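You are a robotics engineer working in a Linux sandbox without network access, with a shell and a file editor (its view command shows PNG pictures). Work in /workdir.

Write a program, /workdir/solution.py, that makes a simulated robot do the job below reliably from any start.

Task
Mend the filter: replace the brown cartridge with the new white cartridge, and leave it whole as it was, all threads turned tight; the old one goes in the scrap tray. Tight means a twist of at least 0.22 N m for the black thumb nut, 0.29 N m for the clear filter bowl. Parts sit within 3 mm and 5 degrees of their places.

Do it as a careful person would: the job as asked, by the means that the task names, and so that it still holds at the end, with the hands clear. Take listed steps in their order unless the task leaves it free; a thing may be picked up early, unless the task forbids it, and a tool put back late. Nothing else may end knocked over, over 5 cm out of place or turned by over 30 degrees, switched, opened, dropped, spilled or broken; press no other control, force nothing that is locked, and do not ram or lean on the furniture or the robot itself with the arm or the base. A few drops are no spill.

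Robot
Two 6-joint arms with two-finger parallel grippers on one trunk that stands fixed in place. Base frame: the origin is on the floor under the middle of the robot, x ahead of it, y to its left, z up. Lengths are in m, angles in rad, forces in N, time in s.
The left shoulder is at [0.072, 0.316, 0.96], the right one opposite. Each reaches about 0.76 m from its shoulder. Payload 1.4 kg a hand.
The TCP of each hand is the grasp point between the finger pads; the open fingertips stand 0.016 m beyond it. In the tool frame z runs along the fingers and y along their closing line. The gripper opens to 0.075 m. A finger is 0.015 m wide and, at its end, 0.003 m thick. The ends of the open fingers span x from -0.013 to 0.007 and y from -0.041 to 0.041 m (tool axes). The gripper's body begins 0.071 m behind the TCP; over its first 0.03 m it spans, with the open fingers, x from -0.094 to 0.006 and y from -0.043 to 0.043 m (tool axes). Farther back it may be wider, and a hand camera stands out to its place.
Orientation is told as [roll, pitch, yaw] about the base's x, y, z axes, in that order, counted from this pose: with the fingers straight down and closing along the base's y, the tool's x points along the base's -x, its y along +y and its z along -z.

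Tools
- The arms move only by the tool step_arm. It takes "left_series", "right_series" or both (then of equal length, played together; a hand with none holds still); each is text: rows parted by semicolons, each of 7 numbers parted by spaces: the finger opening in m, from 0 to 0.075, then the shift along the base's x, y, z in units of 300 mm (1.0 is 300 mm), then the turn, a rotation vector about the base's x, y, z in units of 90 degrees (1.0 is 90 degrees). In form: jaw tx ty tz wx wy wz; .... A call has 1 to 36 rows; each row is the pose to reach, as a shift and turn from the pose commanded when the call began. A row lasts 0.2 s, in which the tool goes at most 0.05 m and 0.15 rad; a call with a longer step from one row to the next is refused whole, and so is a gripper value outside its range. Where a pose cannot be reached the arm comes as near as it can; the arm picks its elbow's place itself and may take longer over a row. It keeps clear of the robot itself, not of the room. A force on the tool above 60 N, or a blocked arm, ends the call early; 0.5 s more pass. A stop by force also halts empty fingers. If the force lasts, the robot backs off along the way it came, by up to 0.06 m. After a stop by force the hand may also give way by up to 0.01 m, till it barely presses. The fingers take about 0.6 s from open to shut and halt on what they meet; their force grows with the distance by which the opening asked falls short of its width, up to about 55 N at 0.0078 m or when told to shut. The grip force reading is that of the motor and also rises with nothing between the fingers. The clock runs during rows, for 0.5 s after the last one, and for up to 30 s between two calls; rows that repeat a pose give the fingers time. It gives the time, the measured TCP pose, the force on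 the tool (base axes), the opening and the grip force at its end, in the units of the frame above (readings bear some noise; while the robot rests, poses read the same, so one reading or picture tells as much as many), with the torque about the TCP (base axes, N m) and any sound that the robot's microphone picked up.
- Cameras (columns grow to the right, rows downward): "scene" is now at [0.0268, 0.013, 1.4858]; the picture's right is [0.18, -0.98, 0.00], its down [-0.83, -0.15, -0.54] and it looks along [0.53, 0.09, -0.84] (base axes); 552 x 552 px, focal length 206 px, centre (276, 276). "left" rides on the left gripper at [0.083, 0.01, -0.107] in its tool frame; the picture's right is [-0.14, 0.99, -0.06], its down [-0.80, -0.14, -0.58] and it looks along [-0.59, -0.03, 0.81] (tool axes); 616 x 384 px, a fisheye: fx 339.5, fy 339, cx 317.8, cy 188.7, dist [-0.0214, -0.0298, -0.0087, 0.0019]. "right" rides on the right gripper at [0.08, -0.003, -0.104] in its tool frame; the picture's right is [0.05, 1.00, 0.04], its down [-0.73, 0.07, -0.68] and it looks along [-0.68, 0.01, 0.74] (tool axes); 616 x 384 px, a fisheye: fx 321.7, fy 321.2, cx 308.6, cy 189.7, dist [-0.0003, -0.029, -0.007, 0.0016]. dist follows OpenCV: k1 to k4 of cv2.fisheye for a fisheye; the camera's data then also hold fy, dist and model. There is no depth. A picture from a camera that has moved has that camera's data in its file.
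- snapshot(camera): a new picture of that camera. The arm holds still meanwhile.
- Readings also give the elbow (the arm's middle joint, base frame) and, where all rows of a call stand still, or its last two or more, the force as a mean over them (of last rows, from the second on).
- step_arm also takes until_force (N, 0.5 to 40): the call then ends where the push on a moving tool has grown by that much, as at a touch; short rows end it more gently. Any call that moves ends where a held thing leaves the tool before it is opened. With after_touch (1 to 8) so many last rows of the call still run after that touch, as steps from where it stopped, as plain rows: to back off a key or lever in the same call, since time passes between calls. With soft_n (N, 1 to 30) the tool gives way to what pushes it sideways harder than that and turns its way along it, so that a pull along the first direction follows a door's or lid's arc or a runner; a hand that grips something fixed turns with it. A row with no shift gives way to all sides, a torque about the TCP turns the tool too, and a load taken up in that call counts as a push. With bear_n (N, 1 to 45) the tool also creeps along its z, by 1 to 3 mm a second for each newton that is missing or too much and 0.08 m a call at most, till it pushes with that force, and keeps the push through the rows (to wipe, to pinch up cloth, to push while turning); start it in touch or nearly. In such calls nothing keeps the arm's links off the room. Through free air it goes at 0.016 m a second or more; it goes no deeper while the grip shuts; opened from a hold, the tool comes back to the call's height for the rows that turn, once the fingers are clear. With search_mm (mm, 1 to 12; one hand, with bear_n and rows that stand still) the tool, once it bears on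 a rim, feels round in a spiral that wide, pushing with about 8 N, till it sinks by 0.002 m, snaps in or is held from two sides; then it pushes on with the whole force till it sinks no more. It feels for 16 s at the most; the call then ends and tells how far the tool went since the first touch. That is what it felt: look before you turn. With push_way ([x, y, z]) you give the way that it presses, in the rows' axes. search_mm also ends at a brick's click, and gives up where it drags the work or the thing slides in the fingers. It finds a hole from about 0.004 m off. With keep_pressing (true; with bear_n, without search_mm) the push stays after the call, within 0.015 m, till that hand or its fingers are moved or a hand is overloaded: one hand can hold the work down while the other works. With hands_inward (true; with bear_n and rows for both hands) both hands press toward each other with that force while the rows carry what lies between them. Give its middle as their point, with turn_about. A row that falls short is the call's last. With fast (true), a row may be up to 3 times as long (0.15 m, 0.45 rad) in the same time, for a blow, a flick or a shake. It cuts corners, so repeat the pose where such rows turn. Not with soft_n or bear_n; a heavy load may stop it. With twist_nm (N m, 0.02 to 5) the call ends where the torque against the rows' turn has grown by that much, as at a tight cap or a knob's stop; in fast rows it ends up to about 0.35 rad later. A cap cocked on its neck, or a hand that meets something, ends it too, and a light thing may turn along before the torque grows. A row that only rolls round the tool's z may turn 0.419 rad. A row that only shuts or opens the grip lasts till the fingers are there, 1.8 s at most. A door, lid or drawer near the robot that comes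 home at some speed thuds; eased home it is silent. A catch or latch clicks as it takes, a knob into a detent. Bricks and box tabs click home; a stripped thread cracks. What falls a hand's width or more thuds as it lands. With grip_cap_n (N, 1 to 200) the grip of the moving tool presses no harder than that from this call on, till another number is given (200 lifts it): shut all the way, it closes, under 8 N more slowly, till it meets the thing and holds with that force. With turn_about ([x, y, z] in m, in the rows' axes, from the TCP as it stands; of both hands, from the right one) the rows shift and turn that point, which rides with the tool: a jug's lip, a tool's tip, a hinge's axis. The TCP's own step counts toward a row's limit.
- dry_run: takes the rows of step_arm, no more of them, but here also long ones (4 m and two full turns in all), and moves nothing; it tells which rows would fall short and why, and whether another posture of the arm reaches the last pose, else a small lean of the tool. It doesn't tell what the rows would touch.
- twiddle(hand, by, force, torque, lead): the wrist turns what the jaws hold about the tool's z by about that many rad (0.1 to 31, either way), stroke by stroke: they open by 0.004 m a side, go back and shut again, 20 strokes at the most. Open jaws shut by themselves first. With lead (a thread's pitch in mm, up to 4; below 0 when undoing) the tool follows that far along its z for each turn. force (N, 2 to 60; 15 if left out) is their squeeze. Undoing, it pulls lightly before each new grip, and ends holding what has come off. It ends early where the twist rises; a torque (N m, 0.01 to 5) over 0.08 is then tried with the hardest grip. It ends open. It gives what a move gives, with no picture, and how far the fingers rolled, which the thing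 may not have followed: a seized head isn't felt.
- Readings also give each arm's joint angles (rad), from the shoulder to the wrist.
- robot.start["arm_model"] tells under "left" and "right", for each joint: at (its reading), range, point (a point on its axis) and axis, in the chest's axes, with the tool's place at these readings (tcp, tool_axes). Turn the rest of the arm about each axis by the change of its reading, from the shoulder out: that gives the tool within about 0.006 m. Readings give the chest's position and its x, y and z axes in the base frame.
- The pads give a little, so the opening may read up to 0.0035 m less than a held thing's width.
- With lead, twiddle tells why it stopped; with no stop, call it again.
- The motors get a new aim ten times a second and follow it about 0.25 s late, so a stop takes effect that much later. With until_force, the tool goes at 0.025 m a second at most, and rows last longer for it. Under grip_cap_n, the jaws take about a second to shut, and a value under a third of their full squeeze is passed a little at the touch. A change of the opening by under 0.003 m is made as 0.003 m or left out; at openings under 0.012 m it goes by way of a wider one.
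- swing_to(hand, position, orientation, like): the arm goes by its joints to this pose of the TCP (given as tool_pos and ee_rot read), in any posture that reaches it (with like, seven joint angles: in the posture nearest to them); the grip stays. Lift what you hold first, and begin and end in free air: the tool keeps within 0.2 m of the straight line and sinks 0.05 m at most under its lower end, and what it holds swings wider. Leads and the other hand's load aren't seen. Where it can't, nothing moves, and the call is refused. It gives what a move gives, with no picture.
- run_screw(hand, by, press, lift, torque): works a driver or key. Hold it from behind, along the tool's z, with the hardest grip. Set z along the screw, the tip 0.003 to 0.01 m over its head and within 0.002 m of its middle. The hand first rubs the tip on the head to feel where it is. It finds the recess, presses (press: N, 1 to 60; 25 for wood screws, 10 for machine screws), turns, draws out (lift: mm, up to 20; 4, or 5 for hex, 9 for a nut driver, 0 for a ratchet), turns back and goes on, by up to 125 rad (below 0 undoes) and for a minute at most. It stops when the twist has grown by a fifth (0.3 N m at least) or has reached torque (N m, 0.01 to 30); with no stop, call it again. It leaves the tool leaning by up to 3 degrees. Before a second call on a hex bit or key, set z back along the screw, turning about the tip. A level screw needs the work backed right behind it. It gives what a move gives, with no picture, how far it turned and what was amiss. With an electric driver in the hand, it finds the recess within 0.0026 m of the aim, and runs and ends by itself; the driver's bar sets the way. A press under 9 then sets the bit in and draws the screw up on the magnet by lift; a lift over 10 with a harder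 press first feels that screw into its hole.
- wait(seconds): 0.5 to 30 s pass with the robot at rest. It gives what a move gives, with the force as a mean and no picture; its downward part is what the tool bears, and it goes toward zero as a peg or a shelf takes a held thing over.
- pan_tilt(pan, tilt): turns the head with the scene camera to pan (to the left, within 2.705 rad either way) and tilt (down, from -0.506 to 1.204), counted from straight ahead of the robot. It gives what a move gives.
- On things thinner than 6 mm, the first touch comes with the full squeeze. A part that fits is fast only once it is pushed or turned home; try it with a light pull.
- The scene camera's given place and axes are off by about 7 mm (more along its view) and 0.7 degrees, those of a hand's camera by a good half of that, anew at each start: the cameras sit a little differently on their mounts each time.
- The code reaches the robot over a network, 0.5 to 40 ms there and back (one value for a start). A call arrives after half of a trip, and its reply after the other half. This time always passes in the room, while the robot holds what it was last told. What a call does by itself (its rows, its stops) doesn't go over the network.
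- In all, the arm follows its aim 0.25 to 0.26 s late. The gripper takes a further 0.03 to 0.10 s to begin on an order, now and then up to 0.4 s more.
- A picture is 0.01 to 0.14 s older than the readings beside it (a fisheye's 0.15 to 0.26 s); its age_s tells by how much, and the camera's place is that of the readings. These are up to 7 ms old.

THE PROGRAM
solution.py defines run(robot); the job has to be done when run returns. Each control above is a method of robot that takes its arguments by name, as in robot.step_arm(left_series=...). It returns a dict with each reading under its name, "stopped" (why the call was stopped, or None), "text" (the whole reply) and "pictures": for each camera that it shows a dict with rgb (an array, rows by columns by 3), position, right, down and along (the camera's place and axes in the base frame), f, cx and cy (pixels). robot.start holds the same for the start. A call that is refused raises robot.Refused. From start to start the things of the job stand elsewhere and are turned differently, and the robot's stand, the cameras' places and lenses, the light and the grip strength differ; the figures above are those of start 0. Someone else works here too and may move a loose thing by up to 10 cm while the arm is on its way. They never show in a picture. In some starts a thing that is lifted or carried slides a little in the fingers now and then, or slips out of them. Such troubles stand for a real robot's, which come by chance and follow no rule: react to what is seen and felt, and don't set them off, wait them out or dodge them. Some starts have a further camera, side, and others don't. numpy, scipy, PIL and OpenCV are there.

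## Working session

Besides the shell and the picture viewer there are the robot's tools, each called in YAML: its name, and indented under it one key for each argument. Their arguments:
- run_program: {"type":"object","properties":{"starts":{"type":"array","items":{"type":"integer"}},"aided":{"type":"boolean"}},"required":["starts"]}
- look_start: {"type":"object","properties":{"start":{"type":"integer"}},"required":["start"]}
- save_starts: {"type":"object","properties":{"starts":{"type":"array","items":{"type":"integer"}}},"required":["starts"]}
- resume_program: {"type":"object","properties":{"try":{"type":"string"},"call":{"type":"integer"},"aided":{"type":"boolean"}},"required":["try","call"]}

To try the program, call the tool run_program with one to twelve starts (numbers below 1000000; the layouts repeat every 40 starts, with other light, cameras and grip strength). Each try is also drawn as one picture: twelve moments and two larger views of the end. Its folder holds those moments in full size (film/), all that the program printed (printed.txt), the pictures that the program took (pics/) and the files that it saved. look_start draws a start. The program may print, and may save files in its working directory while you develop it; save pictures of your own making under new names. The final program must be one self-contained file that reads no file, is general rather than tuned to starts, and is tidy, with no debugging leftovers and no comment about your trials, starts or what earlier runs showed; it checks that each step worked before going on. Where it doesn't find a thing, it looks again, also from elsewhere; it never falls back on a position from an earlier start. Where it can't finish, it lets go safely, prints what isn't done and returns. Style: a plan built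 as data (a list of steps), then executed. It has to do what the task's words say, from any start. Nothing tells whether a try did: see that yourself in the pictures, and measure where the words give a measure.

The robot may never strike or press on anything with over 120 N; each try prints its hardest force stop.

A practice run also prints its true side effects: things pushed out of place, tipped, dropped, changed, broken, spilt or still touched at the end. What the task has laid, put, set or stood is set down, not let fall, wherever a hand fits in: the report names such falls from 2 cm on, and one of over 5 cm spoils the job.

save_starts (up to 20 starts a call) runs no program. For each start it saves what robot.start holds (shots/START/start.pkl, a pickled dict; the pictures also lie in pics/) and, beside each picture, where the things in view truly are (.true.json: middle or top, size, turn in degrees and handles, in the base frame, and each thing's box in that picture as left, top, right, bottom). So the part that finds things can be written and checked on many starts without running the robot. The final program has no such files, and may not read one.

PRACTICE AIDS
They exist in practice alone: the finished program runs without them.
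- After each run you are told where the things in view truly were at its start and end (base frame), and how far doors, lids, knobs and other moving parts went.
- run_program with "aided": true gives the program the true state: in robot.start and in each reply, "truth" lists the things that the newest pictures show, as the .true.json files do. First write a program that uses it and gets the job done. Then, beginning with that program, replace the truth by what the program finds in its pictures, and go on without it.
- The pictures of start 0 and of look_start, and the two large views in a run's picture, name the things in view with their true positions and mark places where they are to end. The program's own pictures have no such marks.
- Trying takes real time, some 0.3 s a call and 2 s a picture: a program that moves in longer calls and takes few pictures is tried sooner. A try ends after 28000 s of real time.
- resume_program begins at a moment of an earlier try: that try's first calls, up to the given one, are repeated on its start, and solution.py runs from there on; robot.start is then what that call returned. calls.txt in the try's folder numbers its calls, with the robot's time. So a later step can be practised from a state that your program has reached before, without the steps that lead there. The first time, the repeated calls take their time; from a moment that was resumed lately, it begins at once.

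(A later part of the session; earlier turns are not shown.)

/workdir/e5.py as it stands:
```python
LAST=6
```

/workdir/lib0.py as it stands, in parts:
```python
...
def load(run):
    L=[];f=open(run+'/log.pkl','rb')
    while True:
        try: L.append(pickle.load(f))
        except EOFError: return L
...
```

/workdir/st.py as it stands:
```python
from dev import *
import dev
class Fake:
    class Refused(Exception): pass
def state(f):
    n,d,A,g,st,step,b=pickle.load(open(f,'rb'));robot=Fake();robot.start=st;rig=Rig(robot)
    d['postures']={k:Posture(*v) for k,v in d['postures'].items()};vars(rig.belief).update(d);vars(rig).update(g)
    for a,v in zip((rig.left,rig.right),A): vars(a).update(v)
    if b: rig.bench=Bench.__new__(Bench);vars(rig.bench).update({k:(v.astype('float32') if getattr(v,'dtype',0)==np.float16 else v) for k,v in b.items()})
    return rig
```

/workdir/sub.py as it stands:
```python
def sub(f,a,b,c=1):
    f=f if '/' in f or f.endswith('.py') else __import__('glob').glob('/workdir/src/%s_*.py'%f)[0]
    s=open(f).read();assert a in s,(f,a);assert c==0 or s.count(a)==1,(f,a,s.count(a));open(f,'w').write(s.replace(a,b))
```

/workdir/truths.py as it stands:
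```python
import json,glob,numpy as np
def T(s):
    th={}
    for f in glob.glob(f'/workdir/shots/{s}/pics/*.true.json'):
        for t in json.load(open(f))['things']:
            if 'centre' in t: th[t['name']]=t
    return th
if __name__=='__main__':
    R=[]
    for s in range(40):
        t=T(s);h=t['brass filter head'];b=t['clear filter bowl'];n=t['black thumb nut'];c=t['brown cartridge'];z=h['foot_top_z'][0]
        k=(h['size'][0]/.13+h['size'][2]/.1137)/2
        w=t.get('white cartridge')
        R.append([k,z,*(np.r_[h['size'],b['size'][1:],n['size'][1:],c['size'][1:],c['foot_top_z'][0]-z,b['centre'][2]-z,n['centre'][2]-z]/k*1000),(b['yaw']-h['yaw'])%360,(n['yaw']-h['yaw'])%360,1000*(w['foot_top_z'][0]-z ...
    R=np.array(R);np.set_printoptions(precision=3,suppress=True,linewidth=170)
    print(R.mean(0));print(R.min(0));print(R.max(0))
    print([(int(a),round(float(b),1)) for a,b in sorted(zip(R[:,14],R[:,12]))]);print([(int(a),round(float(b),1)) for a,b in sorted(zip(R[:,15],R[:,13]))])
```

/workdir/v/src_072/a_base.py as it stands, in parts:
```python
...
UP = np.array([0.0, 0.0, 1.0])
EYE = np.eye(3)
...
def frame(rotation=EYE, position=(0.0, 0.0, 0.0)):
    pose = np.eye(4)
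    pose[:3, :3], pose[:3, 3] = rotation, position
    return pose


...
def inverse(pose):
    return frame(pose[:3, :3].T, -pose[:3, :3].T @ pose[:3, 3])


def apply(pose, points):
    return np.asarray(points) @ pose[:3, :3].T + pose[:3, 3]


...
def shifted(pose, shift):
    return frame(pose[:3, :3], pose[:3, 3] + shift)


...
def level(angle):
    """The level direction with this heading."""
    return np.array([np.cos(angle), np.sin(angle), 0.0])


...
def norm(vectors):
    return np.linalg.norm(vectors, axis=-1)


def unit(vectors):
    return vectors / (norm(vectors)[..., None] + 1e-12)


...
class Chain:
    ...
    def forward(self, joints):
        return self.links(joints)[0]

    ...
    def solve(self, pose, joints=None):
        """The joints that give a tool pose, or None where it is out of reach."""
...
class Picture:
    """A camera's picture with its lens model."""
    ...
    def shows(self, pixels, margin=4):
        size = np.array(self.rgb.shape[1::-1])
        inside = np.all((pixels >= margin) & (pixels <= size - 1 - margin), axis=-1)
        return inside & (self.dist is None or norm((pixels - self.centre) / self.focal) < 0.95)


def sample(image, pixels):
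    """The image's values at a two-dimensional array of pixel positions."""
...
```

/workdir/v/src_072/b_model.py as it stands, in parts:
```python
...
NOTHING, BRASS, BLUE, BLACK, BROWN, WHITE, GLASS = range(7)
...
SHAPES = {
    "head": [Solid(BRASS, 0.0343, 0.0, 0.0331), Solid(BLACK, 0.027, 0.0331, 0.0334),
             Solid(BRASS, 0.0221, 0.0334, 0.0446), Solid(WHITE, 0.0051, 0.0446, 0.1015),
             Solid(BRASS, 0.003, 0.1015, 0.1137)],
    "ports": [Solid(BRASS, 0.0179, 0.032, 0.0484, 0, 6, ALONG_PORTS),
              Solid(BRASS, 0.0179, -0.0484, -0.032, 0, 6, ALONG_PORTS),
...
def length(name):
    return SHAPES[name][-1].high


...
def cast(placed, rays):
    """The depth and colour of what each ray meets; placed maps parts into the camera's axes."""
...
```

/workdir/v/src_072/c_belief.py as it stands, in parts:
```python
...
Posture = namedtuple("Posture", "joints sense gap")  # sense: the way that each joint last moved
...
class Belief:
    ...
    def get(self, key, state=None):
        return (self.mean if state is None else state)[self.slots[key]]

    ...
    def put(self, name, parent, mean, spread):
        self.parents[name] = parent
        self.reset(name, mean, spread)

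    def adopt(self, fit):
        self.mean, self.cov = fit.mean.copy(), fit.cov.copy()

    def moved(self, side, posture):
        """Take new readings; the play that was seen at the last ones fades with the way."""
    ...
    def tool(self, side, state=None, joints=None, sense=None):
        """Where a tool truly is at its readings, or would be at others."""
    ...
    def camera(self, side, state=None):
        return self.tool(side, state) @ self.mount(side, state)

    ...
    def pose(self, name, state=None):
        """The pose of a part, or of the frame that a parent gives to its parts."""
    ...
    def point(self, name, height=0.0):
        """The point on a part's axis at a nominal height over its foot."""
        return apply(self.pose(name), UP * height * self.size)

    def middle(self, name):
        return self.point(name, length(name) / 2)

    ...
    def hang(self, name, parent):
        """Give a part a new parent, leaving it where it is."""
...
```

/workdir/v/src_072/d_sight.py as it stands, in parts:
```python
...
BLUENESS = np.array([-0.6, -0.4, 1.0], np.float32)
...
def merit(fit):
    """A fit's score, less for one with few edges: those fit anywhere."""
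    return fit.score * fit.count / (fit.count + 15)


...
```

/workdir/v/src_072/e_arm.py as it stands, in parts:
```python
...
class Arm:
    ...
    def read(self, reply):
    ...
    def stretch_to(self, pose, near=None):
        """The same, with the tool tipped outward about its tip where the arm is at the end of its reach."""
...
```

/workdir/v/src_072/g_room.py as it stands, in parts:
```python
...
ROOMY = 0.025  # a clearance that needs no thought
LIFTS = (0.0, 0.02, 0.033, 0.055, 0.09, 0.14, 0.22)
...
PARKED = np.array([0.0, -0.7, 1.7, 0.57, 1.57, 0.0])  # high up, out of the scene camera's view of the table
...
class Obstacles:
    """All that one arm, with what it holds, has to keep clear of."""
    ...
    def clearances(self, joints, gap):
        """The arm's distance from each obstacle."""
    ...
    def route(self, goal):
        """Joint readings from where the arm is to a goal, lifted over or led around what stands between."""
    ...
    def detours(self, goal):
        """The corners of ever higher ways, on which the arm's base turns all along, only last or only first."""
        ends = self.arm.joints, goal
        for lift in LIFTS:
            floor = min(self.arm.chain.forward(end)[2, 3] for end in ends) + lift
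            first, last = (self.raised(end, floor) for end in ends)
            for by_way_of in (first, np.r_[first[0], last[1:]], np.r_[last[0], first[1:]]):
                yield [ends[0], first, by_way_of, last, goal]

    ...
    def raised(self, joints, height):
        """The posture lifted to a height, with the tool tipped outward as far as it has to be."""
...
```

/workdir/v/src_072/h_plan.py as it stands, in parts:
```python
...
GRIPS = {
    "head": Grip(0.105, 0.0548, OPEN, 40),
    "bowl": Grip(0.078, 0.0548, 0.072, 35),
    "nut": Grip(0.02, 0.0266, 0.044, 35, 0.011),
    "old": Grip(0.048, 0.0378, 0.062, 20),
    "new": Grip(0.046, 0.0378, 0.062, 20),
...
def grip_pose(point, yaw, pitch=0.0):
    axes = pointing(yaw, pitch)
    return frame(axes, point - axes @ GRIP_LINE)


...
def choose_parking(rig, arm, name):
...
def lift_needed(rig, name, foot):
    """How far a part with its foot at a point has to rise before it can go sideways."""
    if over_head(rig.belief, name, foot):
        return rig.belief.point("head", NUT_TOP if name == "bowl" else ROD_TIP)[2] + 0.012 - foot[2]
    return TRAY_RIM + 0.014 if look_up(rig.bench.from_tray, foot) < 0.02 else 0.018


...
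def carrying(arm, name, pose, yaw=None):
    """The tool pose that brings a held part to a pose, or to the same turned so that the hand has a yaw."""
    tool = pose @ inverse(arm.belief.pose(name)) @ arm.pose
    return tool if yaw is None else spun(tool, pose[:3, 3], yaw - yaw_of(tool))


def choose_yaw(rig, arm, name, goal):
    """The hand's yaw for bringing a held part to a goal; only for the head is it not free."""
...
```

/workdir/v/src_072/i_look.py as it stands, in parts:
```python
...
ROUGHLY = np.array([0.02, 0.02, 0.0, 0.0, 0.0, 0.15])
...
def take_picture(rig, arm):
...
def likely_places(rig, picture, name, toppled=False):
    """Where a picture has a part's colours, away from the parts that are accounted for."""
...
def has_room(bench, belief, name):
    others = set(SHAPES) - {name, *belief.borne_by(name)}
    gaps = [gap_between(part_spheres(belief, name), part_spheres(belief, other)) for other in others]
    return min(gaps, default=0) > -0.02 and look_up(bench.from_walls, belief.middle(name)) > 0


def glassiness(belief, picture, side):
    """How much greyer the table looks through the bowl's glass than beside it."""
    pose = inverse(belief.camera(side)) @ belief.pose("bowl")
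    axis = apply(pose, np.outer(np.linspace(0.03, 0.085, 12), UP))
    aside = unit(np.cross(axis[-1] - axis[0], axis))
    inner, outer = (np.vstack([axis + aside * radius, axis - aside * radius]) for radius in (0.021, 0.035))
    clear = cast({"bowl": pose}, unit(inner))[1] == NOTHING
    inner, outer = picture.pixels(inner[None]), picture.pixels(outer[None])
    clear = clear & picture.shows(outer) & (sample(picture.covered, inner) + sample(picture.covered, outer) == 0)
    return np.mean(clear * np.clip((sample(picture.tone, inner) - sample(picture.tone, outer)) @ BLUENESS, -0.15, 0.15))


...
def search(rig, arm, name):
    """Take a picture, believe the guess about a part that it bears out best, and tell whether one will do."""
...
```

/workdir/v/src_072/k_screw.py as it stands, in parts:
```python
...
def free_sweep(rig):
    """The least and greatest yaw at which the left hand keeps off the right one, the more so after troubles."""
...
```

```bash
cd /workdir; ls runs/072_start189/pics | grep -v json | tr '\n' ' ' | sed 's/.png//g' | cut -c1-900; awk -F'[# ]' '$2>=72 && $2<=100' runs/070_start159/out.txt | cut -c1-200 | head -24
```

```text
000_left 000_right 000_scene 006_scene 008_left 011_left 013_left 016_left 018_left 021_left 023_left 029_left 032_left 042_left 045_left 047_left 050_left 054_right 056_right 059_right 062_right 064_right 074_right 077_left 079_left 082_left 089_left 096_left 110_left 112_left 115_left 120_right 131_left 134_left 136_left 139_left 141_left 144_left 148_scene 150_left 152_left 155_left 157_left 160_left 166_left 169_left 171_left 173_left 176_left 178_left 183_scene 185_left 187_left 190_left 192_left 194_left 202_left 204_left 207_left 209_left 211_left 214_left 218_scene 220_left 222_left 224_left 227_left 233_left 235_left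 238_left 240_left 242_left 244_left 249_scene 251_left 253_left 255_left 258_left 264_left 266_left 269_left 271_left 273_left 275_left 280_scene 282_left 284_left 286_left 289_left 
#72 t183   look l head 0.44/572 0.45/572  [-0.4 -1.0 -0.0] old[-0.1 0.0] nut[103.8] bowl[42.4] || head [0.34, 0.4, 0.799] y-49 t1 | nut [0.341, 0.4, 0.852] y-46 t1 | bowl [0.34, 0.4, 0.832] y-76 t1
#73 t192   stroke bowl 0.04>1.84 jaw 12.0 gap 53.8 rise 4.2 lag6 19 Tz -0.07 gf 10.7 off [1.9 1.6] R [ 0.1 0.0 0.0 -0.8 -4.5 2.5] [23.5]
#76 t196   comes_off bowl -> True
#76 t196   choose_parking nut -> [0.356  0.508  0.7392]
#76 t196   choose_parking bowl -> [0.44   0.424  0.7392]
#78 t199   look l bowl 0.66/202  [ 1.4 0.2 -0.3] hand [ 1.9 0.3 -76.9 1.3 -5.5] head [ 0.3 -1.0 128.1 3.4 8.6] || bowl [0.34, 0.4, 0.917] y27 t1
#78 t199   choose_yaw bowl -> 1.8155
#80 t202   look l bowl 0.08/207 0.34/208 0.21/195 0.12/186 0.07/184 FAIL [0.0 0.0 0.0] hand [ 1.9 0.3 -76.9 1.3 -5.5] head [ 57.1 2.3 92.2 -99.9 114.6] || bowl [0.399, 0.41, 0.898] y25 t15
#80 t202 TROUBLE Trouble('the bowl is not where it should be') check<check_grip<set_down<shift_part<take_off || head [0.348, 0.399, 0.798] y-51 t0 | nut [0.349, 0.399, 0.851] y-84 t0 | bowl [0.399, 0.
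#84 t208   look l bowl 0.62/207  [-2.7 1.3 -5.1] hand [ 7.5 2.3 -71.7 18.0 -70.6] head [92.9 33.6 21.9 27.3 76.1] || bowl [0.438, 0.433, 0.811] y26 t6
#84 t208   take_stock -> None
#84 t208   choose_parking nut -> [0.356  0.508  0.7392]
#84 t208   choose_parking bowl -> [0.428  0.424  0.7392]
#86 t210   look l bowl 0.62/208  [ 0.1 -0.2 -0.0] hand [ 7.5 2.4 -71.7 24.0 -71.8] head [91.2 32.5 38.4 24.9 87.0] || bowl [0.436, 0.433, 0.827] y26 t6
#86 t210   choose_yaw bowl -> 1.2251
#88 t214   look l bowl 0.60/208  [ 0.0 -0.2 0.0] hand [ 7.5 2.4 -71.7 28.1 -73.2] head [96.8 34.2 16.4 8.0 4.0] || bowl [0.438, 0.436, 0.806] y-8 t1
#90 t216   lower bowl -> 0.0006
#94 t220   look l bowl 0.59/177  [ 0.2 1.5 -1.0] || bowl [0.435, 0.434, 0.791] y-8 t0
#94 t220 STEP 5 unscrew the thumb nut and set it aside real 469 cpu 40 size 0.991 table 0.7391
#98 t224   look r head 0.67/386  [-9.6 4.5 0.7] old[-0.1 0.0] nut[103.8] || head [0.347, 0.4, 0.798] y-51 t0 | nut [0.347, 0.4, 0.851] y-86 t0
#99 t225   let_go_of_head -> None
```

View /workdir/runs/072_start189/film.png

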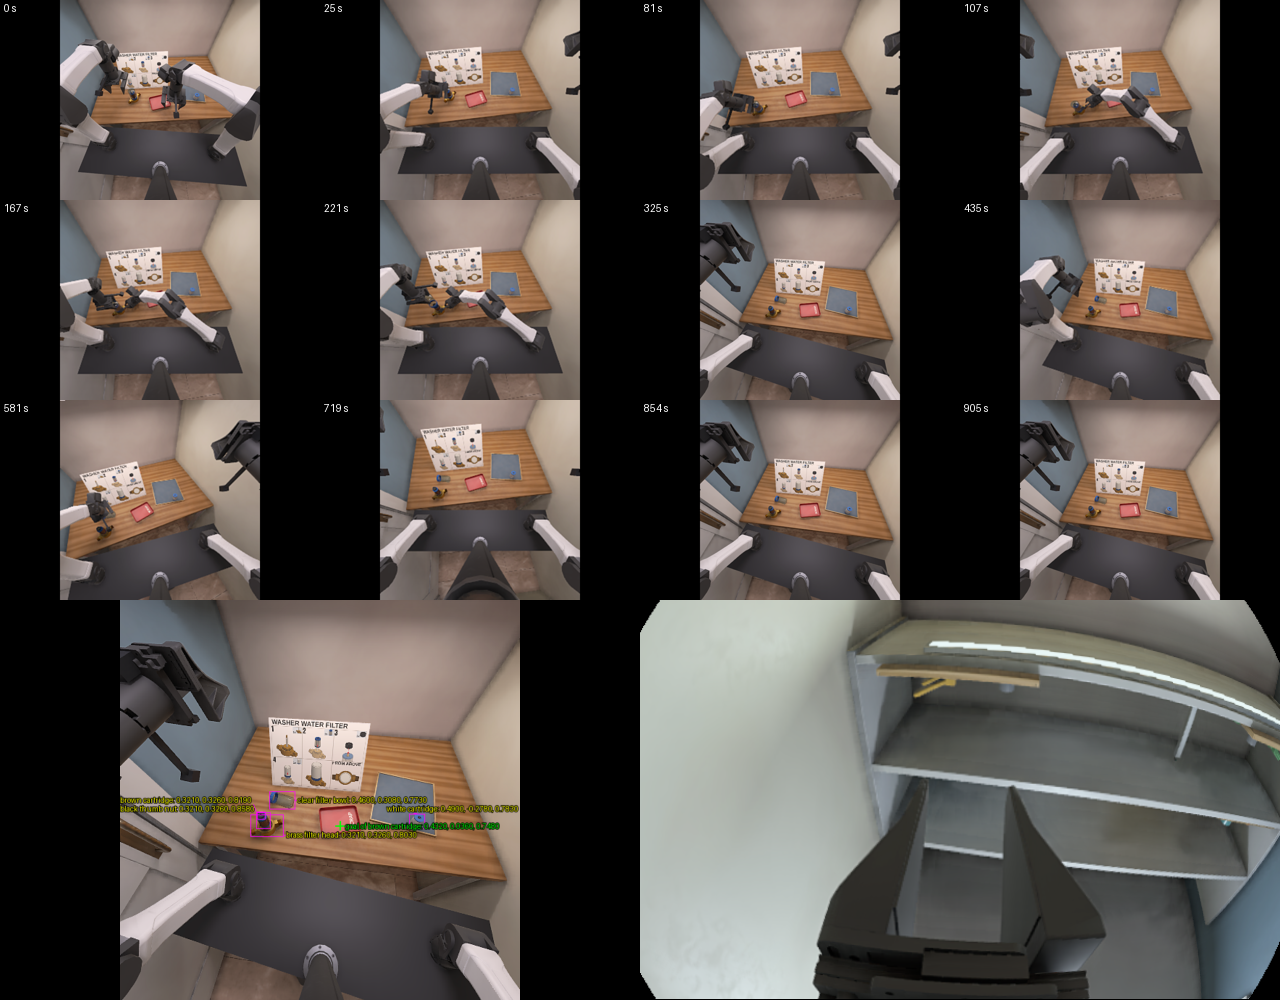

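```bash
cd /workdir && P=runs/072_start189/pics; python mont.py v/a.png 4 0.75 $P/{096_left,110_left,112_left,115_left,120_right,131_left,134_left,136_left,139_left,141_left,150_left,152_left}.png; sed -n 100,131p runs/072_start189/calls.txt | tr '\n' ';'; grep -n "def cap_places" -B2 -A22 src/f_bench.py
```

```text
100 252.2 s step_arm;101 254.4 s step_arm;102 255.1 s step_arm;103 256.1 s step_arm;104 258.0 s step_arm;105 262.2 s step_arm;106 262.2 s snapshot;107 270.1 s step_arm;108 270.1 s snapshot;109 280.9 s step_arm;110 280.9 s snapshot;111 290.1 s step_arm;112 290.2 s snapshot;113 300.2 s step_arm;114 300.2 s snapshot;115 311.6 s step_arm;116 311.7 s snapshot;117 322.5 s step_arm;118 323.7 s pan_tilt;119 324.7 s wait;120 324.8 s snapshot;121 328.4 s step_arm;122 328.4 s snapshot;123 340.6 s step_arm;124 340.7 s snapshot;125 350.8 s step_arm;126 350.8 s snapshot;127 362.7 s step_arm;128 362.8 s snapshot;129 375.6 s step_arm;130 375.7 s snapshot;131 385.4 s wait;81-
82-
83:def cap_places(picture, height, likely):
84-    """Where something as blue and as wide as a cartridge's cap is at a height."""
85-    view = TopView(picture, height)
86-    blueness = blurred(view.blue - view.red, 0.012)
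87-    standing_out = cv2.morphologyEx(blueness, cv2.MORPH_TOPHAT, disc(0.04))
88-    return peaks(np.where((standing_out > 0.1) & likely & view.shown, blueness + standing_out, -9), -8, 3)
89-
90-
91-def nut_places(picture, height, likely):
92-    """Where something small and black is."""
93-    view = TopView(picture, height)
94-    darkness = cv2.morphologyEx(blurred(view.light + view.red, 0.008), cv2.MORPH_BLACKHAT, disc(0.024))
95-    return peaks(darkness * (likely & view.shown), 0.25, 3)
96-
97-
98-def door_handle(picture, height, likely):
99-    """Where the door's upright bar of dark bronze has its lower end at a height, or None."""
100-    darkness = np.inf
101-    for view in (TopView(picture, height + up) for up in (0.015, 0.045, 0.075, 0.105)):
102-        bronze = cv2.morphologyEx(blurred(view.light + view.blue - view.red, 0.008), cv2.MORPH_BLACKHAT, disc(0.05))
103-        darkness = np.minimum(darkness, bronze * (likely & view.shown & ~view.plate))
104-    places = GRID[darkness >= darkness.max() / 2]
105-    return places[norm(places - picture.pose[:2, 3]).argmin()] if darkness.max() > 0.9 else None
```

View /workdir/v/a.png

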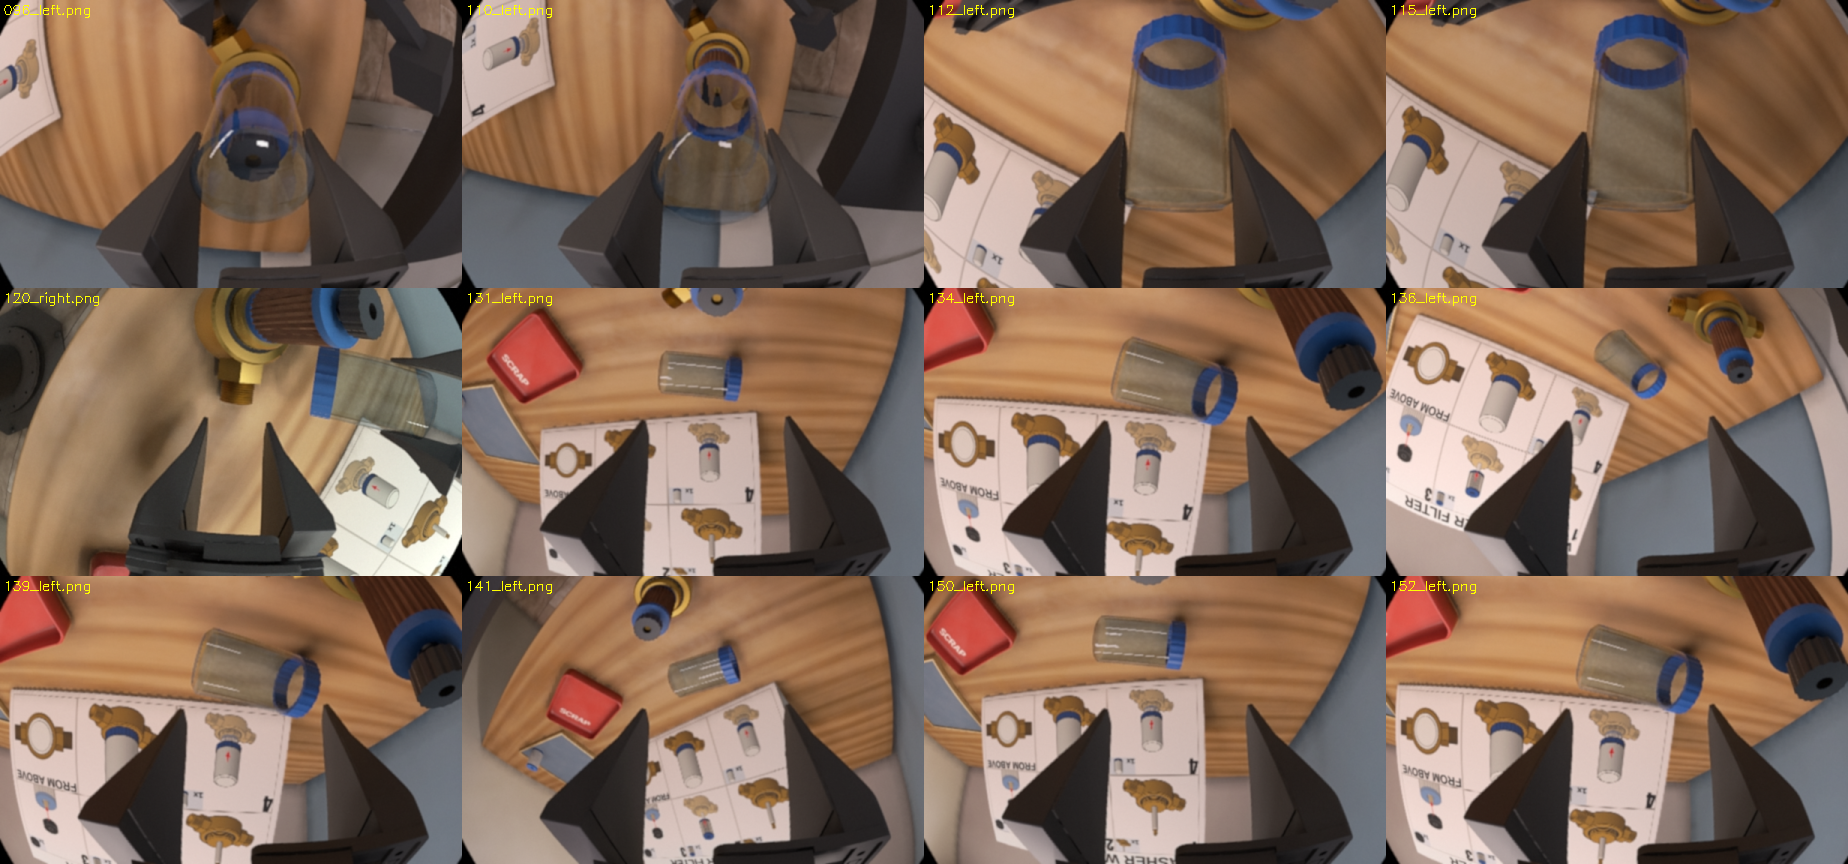

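```bash
cd /workdir && printf 'LAST=5\nTRIES=3\n' > e5.py; python build.py devlib.py trace.py e5.py; sed -n '/^def merit/,/^def /p;/^def fit_outline/,$p' src/d_sight.py
```

```text
def merit(fit):
    """A fit's score, less for one with few edges: those fit anywhere."""
    return fit.score * fit.count / (fit.count + 15)


def edge_response(kind, across, along):
def fit_outline(belief, picture, side, names, tries=3):
    """The belief that explains the picture best; without names, the fingers are fitted."""
    outline = Outline(belief, picture, side, names, belief.mean)
    best = Fit(0.0, belief.mean, belief.cov, outline.worth.sum())
    if best.count < 10:
        return best
    flow = outline.flow.mean(0)
    doubt = np.sqrt(np.linalg.eigvalsh(flow @ belief.cov @ flow.T).max())
    for shift in outline.shifts(int(np.clip(4 * doubt, 5, 220)), tries):
        state = belief.posterior(belief.mean, flow, shift, np.ones(2))[0]
        for slacks in ((3, 3, 2, 2, 1.5), (1.5, 1, 1, 0.8, 0.8)):
            near = Outline(belief, picture, side, names, state)
            if near.worth.sum() < max(10, 0.4 * outline.worth.sum()):
                break
            fit = near.refine(belief, state, slacks)
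            state = fit.mean
        else:
            best = max(best, fit, key=lambda each: each.score)
    return best
```

run_program:
  starts: [189]
  aided: true

```text
start 189: the program ran to its end; ended at 239 s after 94 calls; force stops 0; side effects: filter head is still touched; picture: runs/073_start189/film.png
truly, at the start (base frame, m): brass filter head middle [0.45, 0.262, 0.803], turned -38.0 degrees; white cartridge middle [0.49, -0.278, 0.783], turned -135.0 degrees; black thumb nut middle [0.45, 0.262, 0.858], turned -74.0 degrees; clear filter bowl middle [0.45, 0.262, 0.828], turned -38.0 degrees; brown cartridge middle [0.45, 0.262, 0.819], turned -38.0 degrees; scrap tray top [0.432, 0.036, 0.748], turned 19.0 degrees; scrap tray middle [0.432, 0.036, 0.756], turned 19.0 degrees; filter leaflet middle [0.678, 0.196, 0.882], turned -82.0 degrees
truly, at the end (base frame, m): brass filter head middle [0.322, 0.329, 0.803], turned -48.0 degrees; white cartridge middle [0.49, -0.278, 0.783], turned -135.0 degrees; black thumb nut middle [0.322, 0.329, 0.858], turned -84.0 degrees; clear filter bowl middle [0.301, 0.467, 0.795], turned 23.0 degrees; brown cartridge middle [0.322, 0.329, 0.819], turned -43.0 degrees; scrap tray top [0.432, 0.036, 0.748], turned 19.0 degrees; scrap tray middle [0.432, 0.036, 0.756], turned 19.0 degrees; filter leaflet middle [0.678, 0.196, 0.882], turned -82.0 degrees
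```

```bash
cd /workdir && cat > t53.py <<'EOF'
from st import *
import glob,sys
np.set_printoptions(precision=3,suppress=True,linewidth=170)
def setj(arm,j,gap):
    arm.joints=arm.aim=j;arm.gap=gap;arm.belief.moved(arm.side,Posture(j,arm.sense,gap))
out=[]
for f in sorted(glob.glob('runs/06[37]*/s4.pkl')+glob.glob('runs/07*/s4.pkl')+glob.glob('runs/04[37]*/s4.pkl')):
    rig=state(f);b=rig.belief;arm=rig.left
    yaw=free_sweep(rig)[1]
    setj(arm,arm.stretch_to(grip_pose(b.point('bowl',GRIPS['bowl'].height),yaw)),0.055);arm.jaw=0
    b.hang('bowl','left')
    setj(arm,arm.stretch_to(shifted(arm.pose,UP*(lift_needed(rig,'bowl',b.point('bowl'))-.002)),arm.joints),0.055)
    spot=choose_parking(rig,arm,'bowl') if '073' not in f else np.r_[.43,.34,b.table]
    goal=frame(EYE,spot);yaw=choose_yaw(rig,arm,'bowl',goal)
    path=[arm.joints]+Obstacles(rig,arm).route(arm.stretch_to(carrying(arm,'bowl',shifted(goal,UP*.018),yaw)))
    rel=inverse(arm.pose)@b.pose('bowl');ring=np.array([.027*level(a) for a in np.arange(0,6.28,.1)]);m=1
    for p,q in zip(path,path[1:]):
        for j in np.linspace(p,q,6):
            r=apply(b.tool('left',None,j)@rel,ring)-b.point('nut',length('nut'))
            over=norm(r[:,:2])<.016
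            if over.any(): m=min(m,r[over,2].min())
    out.append((round(m*1000),f[5:-7].replace('_start','/'),len(path)))
print(sorted(out))
EOF
cat > t54.py <<'EOF'
from st import *
import json,sys
from PIL import Image
np.set_printoptions(precision=3,suppress=True,linewidth=170)
rig=state('runs/073_start189/s4.pkl');b=rig.belief;arm=rig.left
def setj(arm,j,gap):
    arm.joints=arm.aim=j;arm.gap=gap;arm.belief.moved(arm.side,Posture(j,arm.sense,gap))
setj(rig.right,PARKED,.04)
b.put('bowl','table',[.43,.33,0,0,0,0],ROUGHLY)
fo=dev.fit_outline;S=[]
def f2(belief,*a,**k):
    f=fo(belief,*a,**k);t=deepcopy(belief);t.adopt(f);S.append((round(merit(f),2),round(f.score,2),int(f.count),t.get('bowl')[:5],has_room(rig.bench,t,'bowl')));return f
dev.fit_outline=f2
for n in sys.argv[1:]:
    d=json.load(open(f'runs/072_start189/pics/{n}_left.json'));d['rgb']=np.array(Image.open(f'runs/072_start189/pics/{n}_left.png').convert('RGB'))
    setj(arm,arm.chain.solve(Picture(d).pose@inverse(b.mounts['left'])),.075)
    rig.robot.snapshot=lambda camera:{'pictures':{camera:d}}
    S.clear();ok=search(rig,arm,'bowl');print(n,ok,b.get('bowl')[:5],b.middle('bowl'),likely_places(rig,take_picture(rig,arm),'bowl'))
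    for s in sorted(S,key=lambda s:-s[0])[:3]: print('   ',*s)
EOF
export OMP_NUM_THREADS=1; cat dev.py | head; (python t53.py > v/t1.txt 2>&1 & python t54.py 131 134 136 139 141 150 152 > v/t2.txt 2>&1; wait); cat v/t1.txt v/t2.txt
```

```text
import pickle,glob,json,sys,time,os
for _f in sorted(glob.glob('/workdir/src/[a-y]_*.py')): exec(compile(open(_f).read(),_f,'exec'))
from lib0 import load,rpy2R
from mont import mont,plot
from truths import T as TRUE
np.set_printoptions(precision=4,suppress=True,linewidth=170)
def draw(belief,P,side,names,state=None,k=3,half=None):
    o=Outline(belief,P,side,names,belief.mean if state is None else state);u=o.pixels(o.state)
    im=cv2.resize((255*(P.rgb[...,::-1]/255)**.75).astype('uint8'),None,fx=k,fy=k,interpolation=cv2.INTER_CUBIC)
    for p,kd in zip(u,o.kinds): cv2.circle(im,(int(p[0]*k+k/2),int(p[1]*k+k/2)),1,[(0,255,0),(0,255,255),(0,0,255)][kd],-1)
[(-8, '070/159', 12), (-6, '043/119', 17), (-5, '047/115', 44), (-5, '063/155', 48), (-5, '073/189', 19), (-1, '063/159', 11), (1, '063/161', 40), (1, '067/163', 52), (2, '047/123', 52), (9, '043/104', 18), (9, '043/111', 16), (9, '043/64', 18), (9, '047/122', 34), (9, '047/125', 13), (9, '063/150', 44), (9, '063/151', 16), (9, '067/162', 37), (10, '043/114', 37), (10, '043/117', 13), (10, '043/118', 27), (10, '043/61', 23), (10, '047/117', 43), (10, '047/120', 34), (10, '047/124', 18), (10, '063/153', 40), (10, '063/154', 41), (10, '063/157', 42), (10, '063/158', 23), (10, '063/160', 34), (10, '067/164', 18), (10, '070/154', 40), (10, '071/154', 40), (11, '043/115', 25), (11, '043/116', 51), (11, '043/41', 22), (11, '043/67', 33), (11, '047/121', 22), (11, '063/152', 18), (11, '063/156', 51), (11, '067/166', 18), (11, '070/172', 17)]
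131 True [ 0.469  0.365  0.029  1.574 -0.109] [0.466 0.318 0.774] [array([0.472, 0.36 ]), array([ 0.488, -0.212]), array([ 0.68 , -0.036])]
    0.69 0.79 103 [ 0.469  0.365  0.029  1.575 -0.108] [ True]
    0.69 0.79 103 [ 0.47   0.366  0.029  1.574 -0.11 ] [ True]
    0.69 0.79 103 [ 0.469  0.365  0.029  1.574 -0.109] [ True]
134 True [ 0.472  0.348  0.027 -1.561  0.128] [0.475 0.394 0.773] [array([0.512, 0.384]), array([0.452, 0.34 ]), array([0.332, 0.448])]
    0.59 0.65 164 [ 0.472  0.348  0.027 -1.561  0.126] [ True]
    0.59 0.65 166 [ 0.472  0.348  0.027 -1.561  0.128] [ True]
    0.56 0.61 172 [ 0.473  0.364  0.026  1.548 -0.09 ] [ True]
136 True [ 0.473  0.367  0.026  1.565 -0.125] [0.469 0.32  0.772] [array([0.488, 0.384]), array([0.464, 0.34 ]), array([0.52 , 0.608])]
    0.64 0.72 112 [ 0.473  0.367  0.026  1.566 -0.124] [ True]
    0.64 0.72 113 [ 0.472  0.365  0.027  1.569 -0.124] [ True]
    0.64 0.72 113 [ 0.473  0.367  0.026  1.565 -0.125] [ True]
139 True [ 0.471  0.35   0.028 -1.561  0.119] [0.475 0.397 0.774] [array([0.512, 0.388]), array([0.328, 0.464]), array([0.456, 0.34 ])]
    0.59 0.65 168 [ 0.471  0.35   0.028 -1.561  0.118] [ True]
    0.59 0.65 167 [ 0.471  0.35   0.028 -1.561  0.119] [ True]
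    0.56 0.6 177 [ 0.473  0.367  0.027  1.552 -0.091] [ True]
141 True [ 0.47   0.366  0.029  1.584 -0.112] [0.467 0.319 0.773] [array([0.464, 0.356]), array([ 0.492, -0.084]), array([ 0.652, -0.292])]
    0.7 0.81 93 [ 0.47   0.366  0.029  1.584 -0.111] [ True]
    0.7 0.81 93 [ 0.47   0.366  0.029  1.583 -0.113] [ True]
    0.7 0.81 93 [ 0.47   0.366  0.029  1.584 -0.112] [ True]
150 True [ 0.47   0.367  0.028  1.571 -0.111] [0.467 0.32  0.774] [array([0.472, 0.36 ]), array([0.584, 0.152]), array([0.58 , 0.176])]
    0.71 0.8 114 [ 0.47   0.367  0.029  1.571 -0.111] [ True]
    0.71 0.8 114 [ 0.47   0.367  0.028  1.571 -0.109] [ True]
    0.71 0.8 114 [ 0.47   0.367  0.028  1.571 -0.111] [ True]
152 True [ 0.472  0.35   0.028 -1.562  0.117] [0.476 0.397 0.774] [array([0.516, 0.388]), array([0.456, 0.344]), array([0.328, 0.448])]
    0.59 0.64 164 [ 0.472  0.35   0.028 -1.562  0.116] [ True]
    0.59 0.65 167 [ 0.472  0.35   0.028 -1.562  0.117] [ True]
    0.56 0.64 101 [0.341 0.371 0.094 3.142 0.   ] False
```

```bash
cd /workdir && cat > e_.py <<'EOF'
from sub import sub
sub('g', '''        """The corners of ever higher ways, on which the arm's base turns all along, only last or only first."""
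        ends = self.arm.joints, goal
        for lift in LIFTS:
            floor = min(self.arm.chain.forward(end)[2, 3] for end in ends) + lift
            first, last = (self.raised(end, floor) for end in ends)
''', '''        """The corners of ever higher ways, on which the arm's base turns all along, only last or only first."""
        ends = self.arm.joints, goal
        heights = [self.arm.chain.forward(end)[2, 3] for end in ends]
        lowest = heights[0] + 0.006 if self.held else min(heights)  # a part stays clear of what it was lifted off
        for lift in LIFTS:
            first, last = (self.raised(end, lowest + lift) for end in ends)
''')
sub('i', '''    """How much greyer the table looks through the bowl's glass than beside it."""
    pose = inverse(belief.camera(side)) @ belief.pose("bowl")
    axis = apply(pose, np.outer(np.linspace(0.03, 0.085, 12), UP))
    aside = unit(np.cross(axis[-1] - axis[0], axis))
    inner, outer = (np.vstack([axis + aside * radius, axis - aside * radius]) for radius in (0.021, 0.035))
    clear = cast({"bowl": pose}, unit(inner))[1] == NOTHING
    inner, outer = picture.pixels(inner[None]), picture.pixels(outer[None])
    clear = clear & picture.shows(outer) & (sample(picture.covered, inner) + sample(picture.covered, outer) == 0)
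    return np.mean(clear * np.clip((sample(picture.tone, inner) - sample(picture.tone, outer)) @ BLUENESS, -0.15, 0.15))
''', '''    """How much greyer the table looks through the bowl's glass than on the woodier side of it."""
    pose = inverse(belief.camera(side)) @ belief.pose("bowl")
    axis = apply(pose, np.outer(np.linspace(0.03, 0.085, 12), UP))
    lines = axis + np.multiply.outer([-0.021, 0.021, -0.035, 0.035], unit(np.cross(axis[-1] - axis[0], axis)))
    pixels = picture.pixels(lines)
    clear = picture.shows(pixels) & (sample(picture.covered, pixels) == 0)
    clear[:2] &= [cast({"bowl": pose}, unit(line))[1] == NOTHING for line in lines[:2]]
    greyness = np.ma.array(sample(picture.tone, pixels) @ BLUENESS, mask=~clear)
    return np.clip((greyness[:2].min(0) - greyness[2:].min(0)).filled(0), -0.15, 0.15).mean()
''')
EOF
python e_.py; sed -i 's/^fo=dev.fit_outline/gl=dev.glassiness\ndef g2(*a):\n    v=gl(*a);print("  glass %.3f"%v,a[0].middle("bowl")[:2],end="");return v\ndev.glassiness=g2\nfo=dev.fit_outline/; s/\[:3\]: print/[:0]: print/; s/,likely_places(rig,take_picture(rig,arm),.bowl.))/)/' t54.py
export OMP_NUM_THREADS=1; (python t53.py > v/t1.txt 2>&1 & python t54.py 131 134 136 139 141 150 152 > v/t2.txt 2>&1; wait); cat v/t1.txt v/t2.txt; grep -l "with_glass\|glassiness" t*.py; grep -c "search . bowl" runs/*/out.txt | grep -v ":0"
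```

```text
[(1, '063/155', 55), (14, '047/125', 12), (15, '043/64', 15), (15, '047/122', 33), (15, '063/150', 43), (15, '067/162', 38), (16, '043/104', 15), (16, '043/111', 18), (16, '043/116', 51), (16, '043/118', 22), (16, '047/117', 43), (16, '063/151', 15), (16, '063/156', 51), (16, '063/157', 43), (16, '063/158', 19), (16, '070/154', 42), (16, '071/154', 42), (17, '043/114', 38), (17, '043/117', 13), (17, '043/61', 19), (17, '043/67', 26), (17, '047/120', 34), (17, '047/121', 17), (17, '047/124', 17), (17, '063/152', 18), (17, '063/153', 39), (17, '063/154', 42), (17, '063/160', 34), (17, '067/164', 17), (17, '070/172', 17), (18, '043/115', 25), (18, '043/41', 26), (18, '063/159', 16), (18, '067/166', 18), (18, '070/159', 17), (19, '047/123', 55), (19, '067/163', 55), (19, '073/189', 24), (20, '043/119', 22), (38, '047/115', 48), (48, '063/161', 59)]
  glass -0.002 [0.471 0.397]  glass 0.150 [0.466 0.318]131 True [ 0.469  0.365  0.029  1.574 -0.109] [0.466 0.318 0.774]
  glass 0.146 [0.469 0.316]  glass 0.061 [0.475 0.394]134 True [ 0.473  0.363  0.027  1.571 -0.131] [0.469 0.316 0.773]
  glass 0.073 [0.475 0.395]  glass 0.150 [0.468 0.317]136 True [ 0.472  0.364  0.027  1.567 -0.126] [0.469 0.317 0.773]
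  glass 0.146 [0.469 0.317]  glass 0.057 [0.475 0.396]139 True [ 0.473  0.364  0.028  1.571 -0.124] [0.469 0.317 0.773]
  glass -0.016 [0.473 0.395]  glass 0.150 [0.467 0.317]141 True [ 0.47   0.364  0.028  1.584 -0.119] [0.467 0.317 0.773]
  glass 0.021 [0.473 0.396]  glass 0.149 [0.467 0.317]150 True [ 0.47   0.364  0.028  1.57  -0.118] [0.467 0.317 0.774]
  glass 0.148 [0.471 0.316]  glass 0.066 [0.477 0.395]152 True [ 0.474  0.363  0.027  1.571 -0.127] [0.47  0.316 0.773]
t12.py
t16.py
t44.py
t45.py
t54.py
runs/025_start0/out.txt:6
runs/027_start5/out.txt:2
runs/028_start37/out.txt:2
runs/028_start7/out.txt:12
runs/031_start7/out.txt:22
runs/032_start7/out.txt:26
runs/033_start7/out.txt:4
runs/034_start16/out.txt:34
runs/035_start25/out.txt:4
runs/038_start11/out.txt:60
runs/038_start31/out.txt:60
runs/038_start6/out.txt:2
runs/039_start31/out.txt:2
runs/041_start95/out.txt:2
runs/042_start108/out.txt:2
runs/043_start41/out.txt:2
runs/046_start56/out.txt:2
runs/060_start145/out.txt:12
runs/061_start145/out.txt:4
runs/062_start145/out.txt:4
runs/063_start155/out.txt:2
runs/067_start166/out.txt:2
runs/068_start163/out.txt:14
```

```bash
cd /workdir && cat > e_.py <<'EOF'
from sub import sub
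sub('g', '''        ends = self.arm.joints, goal
        heights = [self.arm.chain.forward(end)[2, 3] for end in ends]
        lowest = heights[0] + 0.006 if self.held else min(heights)  # a part stays clear of what it was lifted off
        for lift in LIFTS:
            first, last = (self.raised(end, lowest + lift) for end in ends)
''', '''        ends, lowest = (self.arm.joints, goal), self.heights(goal).min()
        for lift in LIFTS:
            first, last = (self.raised(end, lowest + lift) for end in ends)
''')
sub('g', '''            first, last = (self.raised(end, chain.forward(end)[2, 3] + chance.choice(LIFTS)) for end in ends)
''', '''            first, last = map(self.raised, ends, self.heights(goal) + chance.choice(LIFTS, 2))
''')
sub('g', '''    def detours(self, goal):
''', '''    def heights(self, goal):
        """The tool's least heights at both ends of a way; a part goes across higher than what it was lifted off."""
        heights = np.array([self.arm.chain.forward(end)[2, 3] for end in (self.arm.joints, goal)])
        return np.maximum(heights, heights[0] + 0.006) if self.held else heights

    def detours(self, goal):
''')
EOF
python e_.py; cat t45.py | head -30; OMP_NUM_THREADS=1 python t53.py | cut -c1-400
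```

```text
from dev import *
C=pickle.load(open('v/glass0.pkl','rb'))+pickle.load(open('v/glass1.pkl','rb'))
o=[]
for run,n,bench,belief,picture,side,c in C:
    flipped,(_,_,height,*lean,yaw)=deepcopy(belief),belief.get("bowl")
    flipped.put("bowl","table",[*belief.point("bowl",SHAPES["bowl"][0].high)[:2],height,*np.negative(lean),yaw],NUDGED+LEANING/3)
    H=sorted((belief,flipped),key=lambda b:norm(b.middle('bowl')-c));g=[glassiness(b,picture,side) for b in H];e=norm(H[0].middle('bowl')-c)
    first=H[0] is belief;flipped.adopt(fit_outline(flipped,picture,side,['bowl']));g2=[glassiness(b,picture,side) for b in H]
    o.append('%s#%d %s e%.0f %.0f/%.0f>%.0f/%.0f'%(run[5:8],n,'FK'[first],e*1e3,*np.multiply(g+g2,1e3)))
print('; '.join(o))Traceback (most recent call last):
  File "/workdir/t53.py", line 15, in <module>
    path=[arm.joints]+Obstacles(rig,arm).route(arm.stretch_to(carrying(arm,'bowl',shifted(goal,UP*.018),yaw)))
                      ~~~~~~~~~~~~~~~~~~~~~~~~^^^^^^^^^^^^^^^^^^^^^^^^^^^^^^^^^^^^^^^^^^^^^^^^^^^^^^^^^^^^^^^^
  File "/workdir/src/g_room.py", line 126, in route
    raise Trouble(f"the {arm.side} arm finds no free way")
dev.Trouble: the left arm finds no free way
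```

```bash
cd /workdir; OMP_NUM_THREADS=1 python t45.py | cut -c1-2500; cat > t55.py <<'EOF'
exec(open('t53.py').read().split('out=[]')[0])
rig=state('runs/063_start155/s4.pkl');b=rig.belief;arm=rig.left
yaw=free_sweep(rig)[1]
setj(arm,arm.stretch_to(grip_pose(b.point('bowl',GRIPS['bowl'].height),yaw)),0.055);arm.jaw=0
b.hang('bowl','left')
setj(arm,arm.stretch_to(shifted(arm.pose,UP*(lift_needed(rig,'bowl',b.point('bowl'))-.002)),arm.joints),0.055)
spot=choose_parking(rig,arm,'bowl');goal=frame(EYE,spot);y2=choose_yaw(rig,arm,'bowl',goal)
g=arm.stretch_to(carrying(arm,'bowl',shifted(goal,UP*.018),y2));O=Obstacles(rig,arm)
print(b.point('head'),spot,yaw,y2,arm.joints,g,list(SHAPES));print(O.clearances(arm.joints,.055));print(O.clearances(g,.055))
needed=np.minimum(ROOMY,np.minimum(O.clearances(arm.joints,.055),O.clearances(g,.055)))
for c in O.detours(g):
    L=[np.array([needed-O.clearances(j,.055) for j in np.linspace(p,q,15)]).max(0) for p,q in zip(c,c[1:])]
    print([(int(l.max()*1000),int(l.argmax())) for l in L],end=' ')
EOF
OMP_NUM_THREADS=1 python t55.py
```

```text
[0.438 0.277 0.736] [0.488 0.496 0.736] 1.740264288353357 -1.0705595747705352 [-0.055  0.39   1.542  1.229  1.591  1.654] [-0.349  0.914  1.111  1.13   1.583 -1.455] ['head', 'ports', 'old', 'new', 'nut', 'bowl']
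[ 0.114  0.089  0.274  0.175  0.055  0.193  0.019  0.     0.086  0.004  0.43  -0.009  0.195]
[0.007 0.196 0.4   0.076 0.02  0.166 0.166 0.12  0.153 0.112 0.571 0.112 0.2  ]
[(0, 6), (0, 6), (11, 4), (11, 4)] [(0, 6), (1, 6), (11, 4), (11, 4)] [(0, 6), (11, 4), (12, 4), (11, 4)] [(0, 6), (-1, 6), (12, 4), (12, 4)] [(0, 6), (0, 6), (12, 4), (12, 4)] [(0, 6), (11, 4), (12, 4), (12, 4)] [(0, 6), (-4, 6), (12, 4), (12, 4)] [(0, 6), (-4, 6), (12, 4), (12, 4)] [(0, 6), (11, 4), (12, 4), (12, 4)] [(0, 6), (-15, 6), (11, 4), (11, 4)] [(0, 6), (-15, 6), (11, 4), (11, 4)] [(0, 6), (11, 4), (12, 4), (11, 4)] [(0, 6), (-34, 4), (10, 4), (12, 4)] [(0, 6), (-34, 4), (10, 4), (12, 4)] [(0, 6), (12, 4), (12, 4), (12, 4)] [(0, 6), (-35, 4), (11, 4), (12, 4)] [(0, 6), (-34, 4), (11, 4), (12, 4)] [(0, 6), (11, 4), (12, 4), (12, 4)] [(0, 6), (-34, 4), (11, 4), (12, 4)] [(0, 6), (-34, 4), (11, 4), (12, 4)] [(0, 6), (11, 4), (11, 4), (12, 4)] Traceback (most recent call last):
  File "/workdir/t45.py", line 2, in <module>
    C=pickle.load(open('v/glass0.pkl','rb'))+pickle.load(open('v/glass1.pkl','rb'))
                  ~~~~^^^^^^^^^^^^^^^^^^^^^
FileNotFoundError: [Errno 2] No such file or directory: 'v/glass0.pkl'
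```

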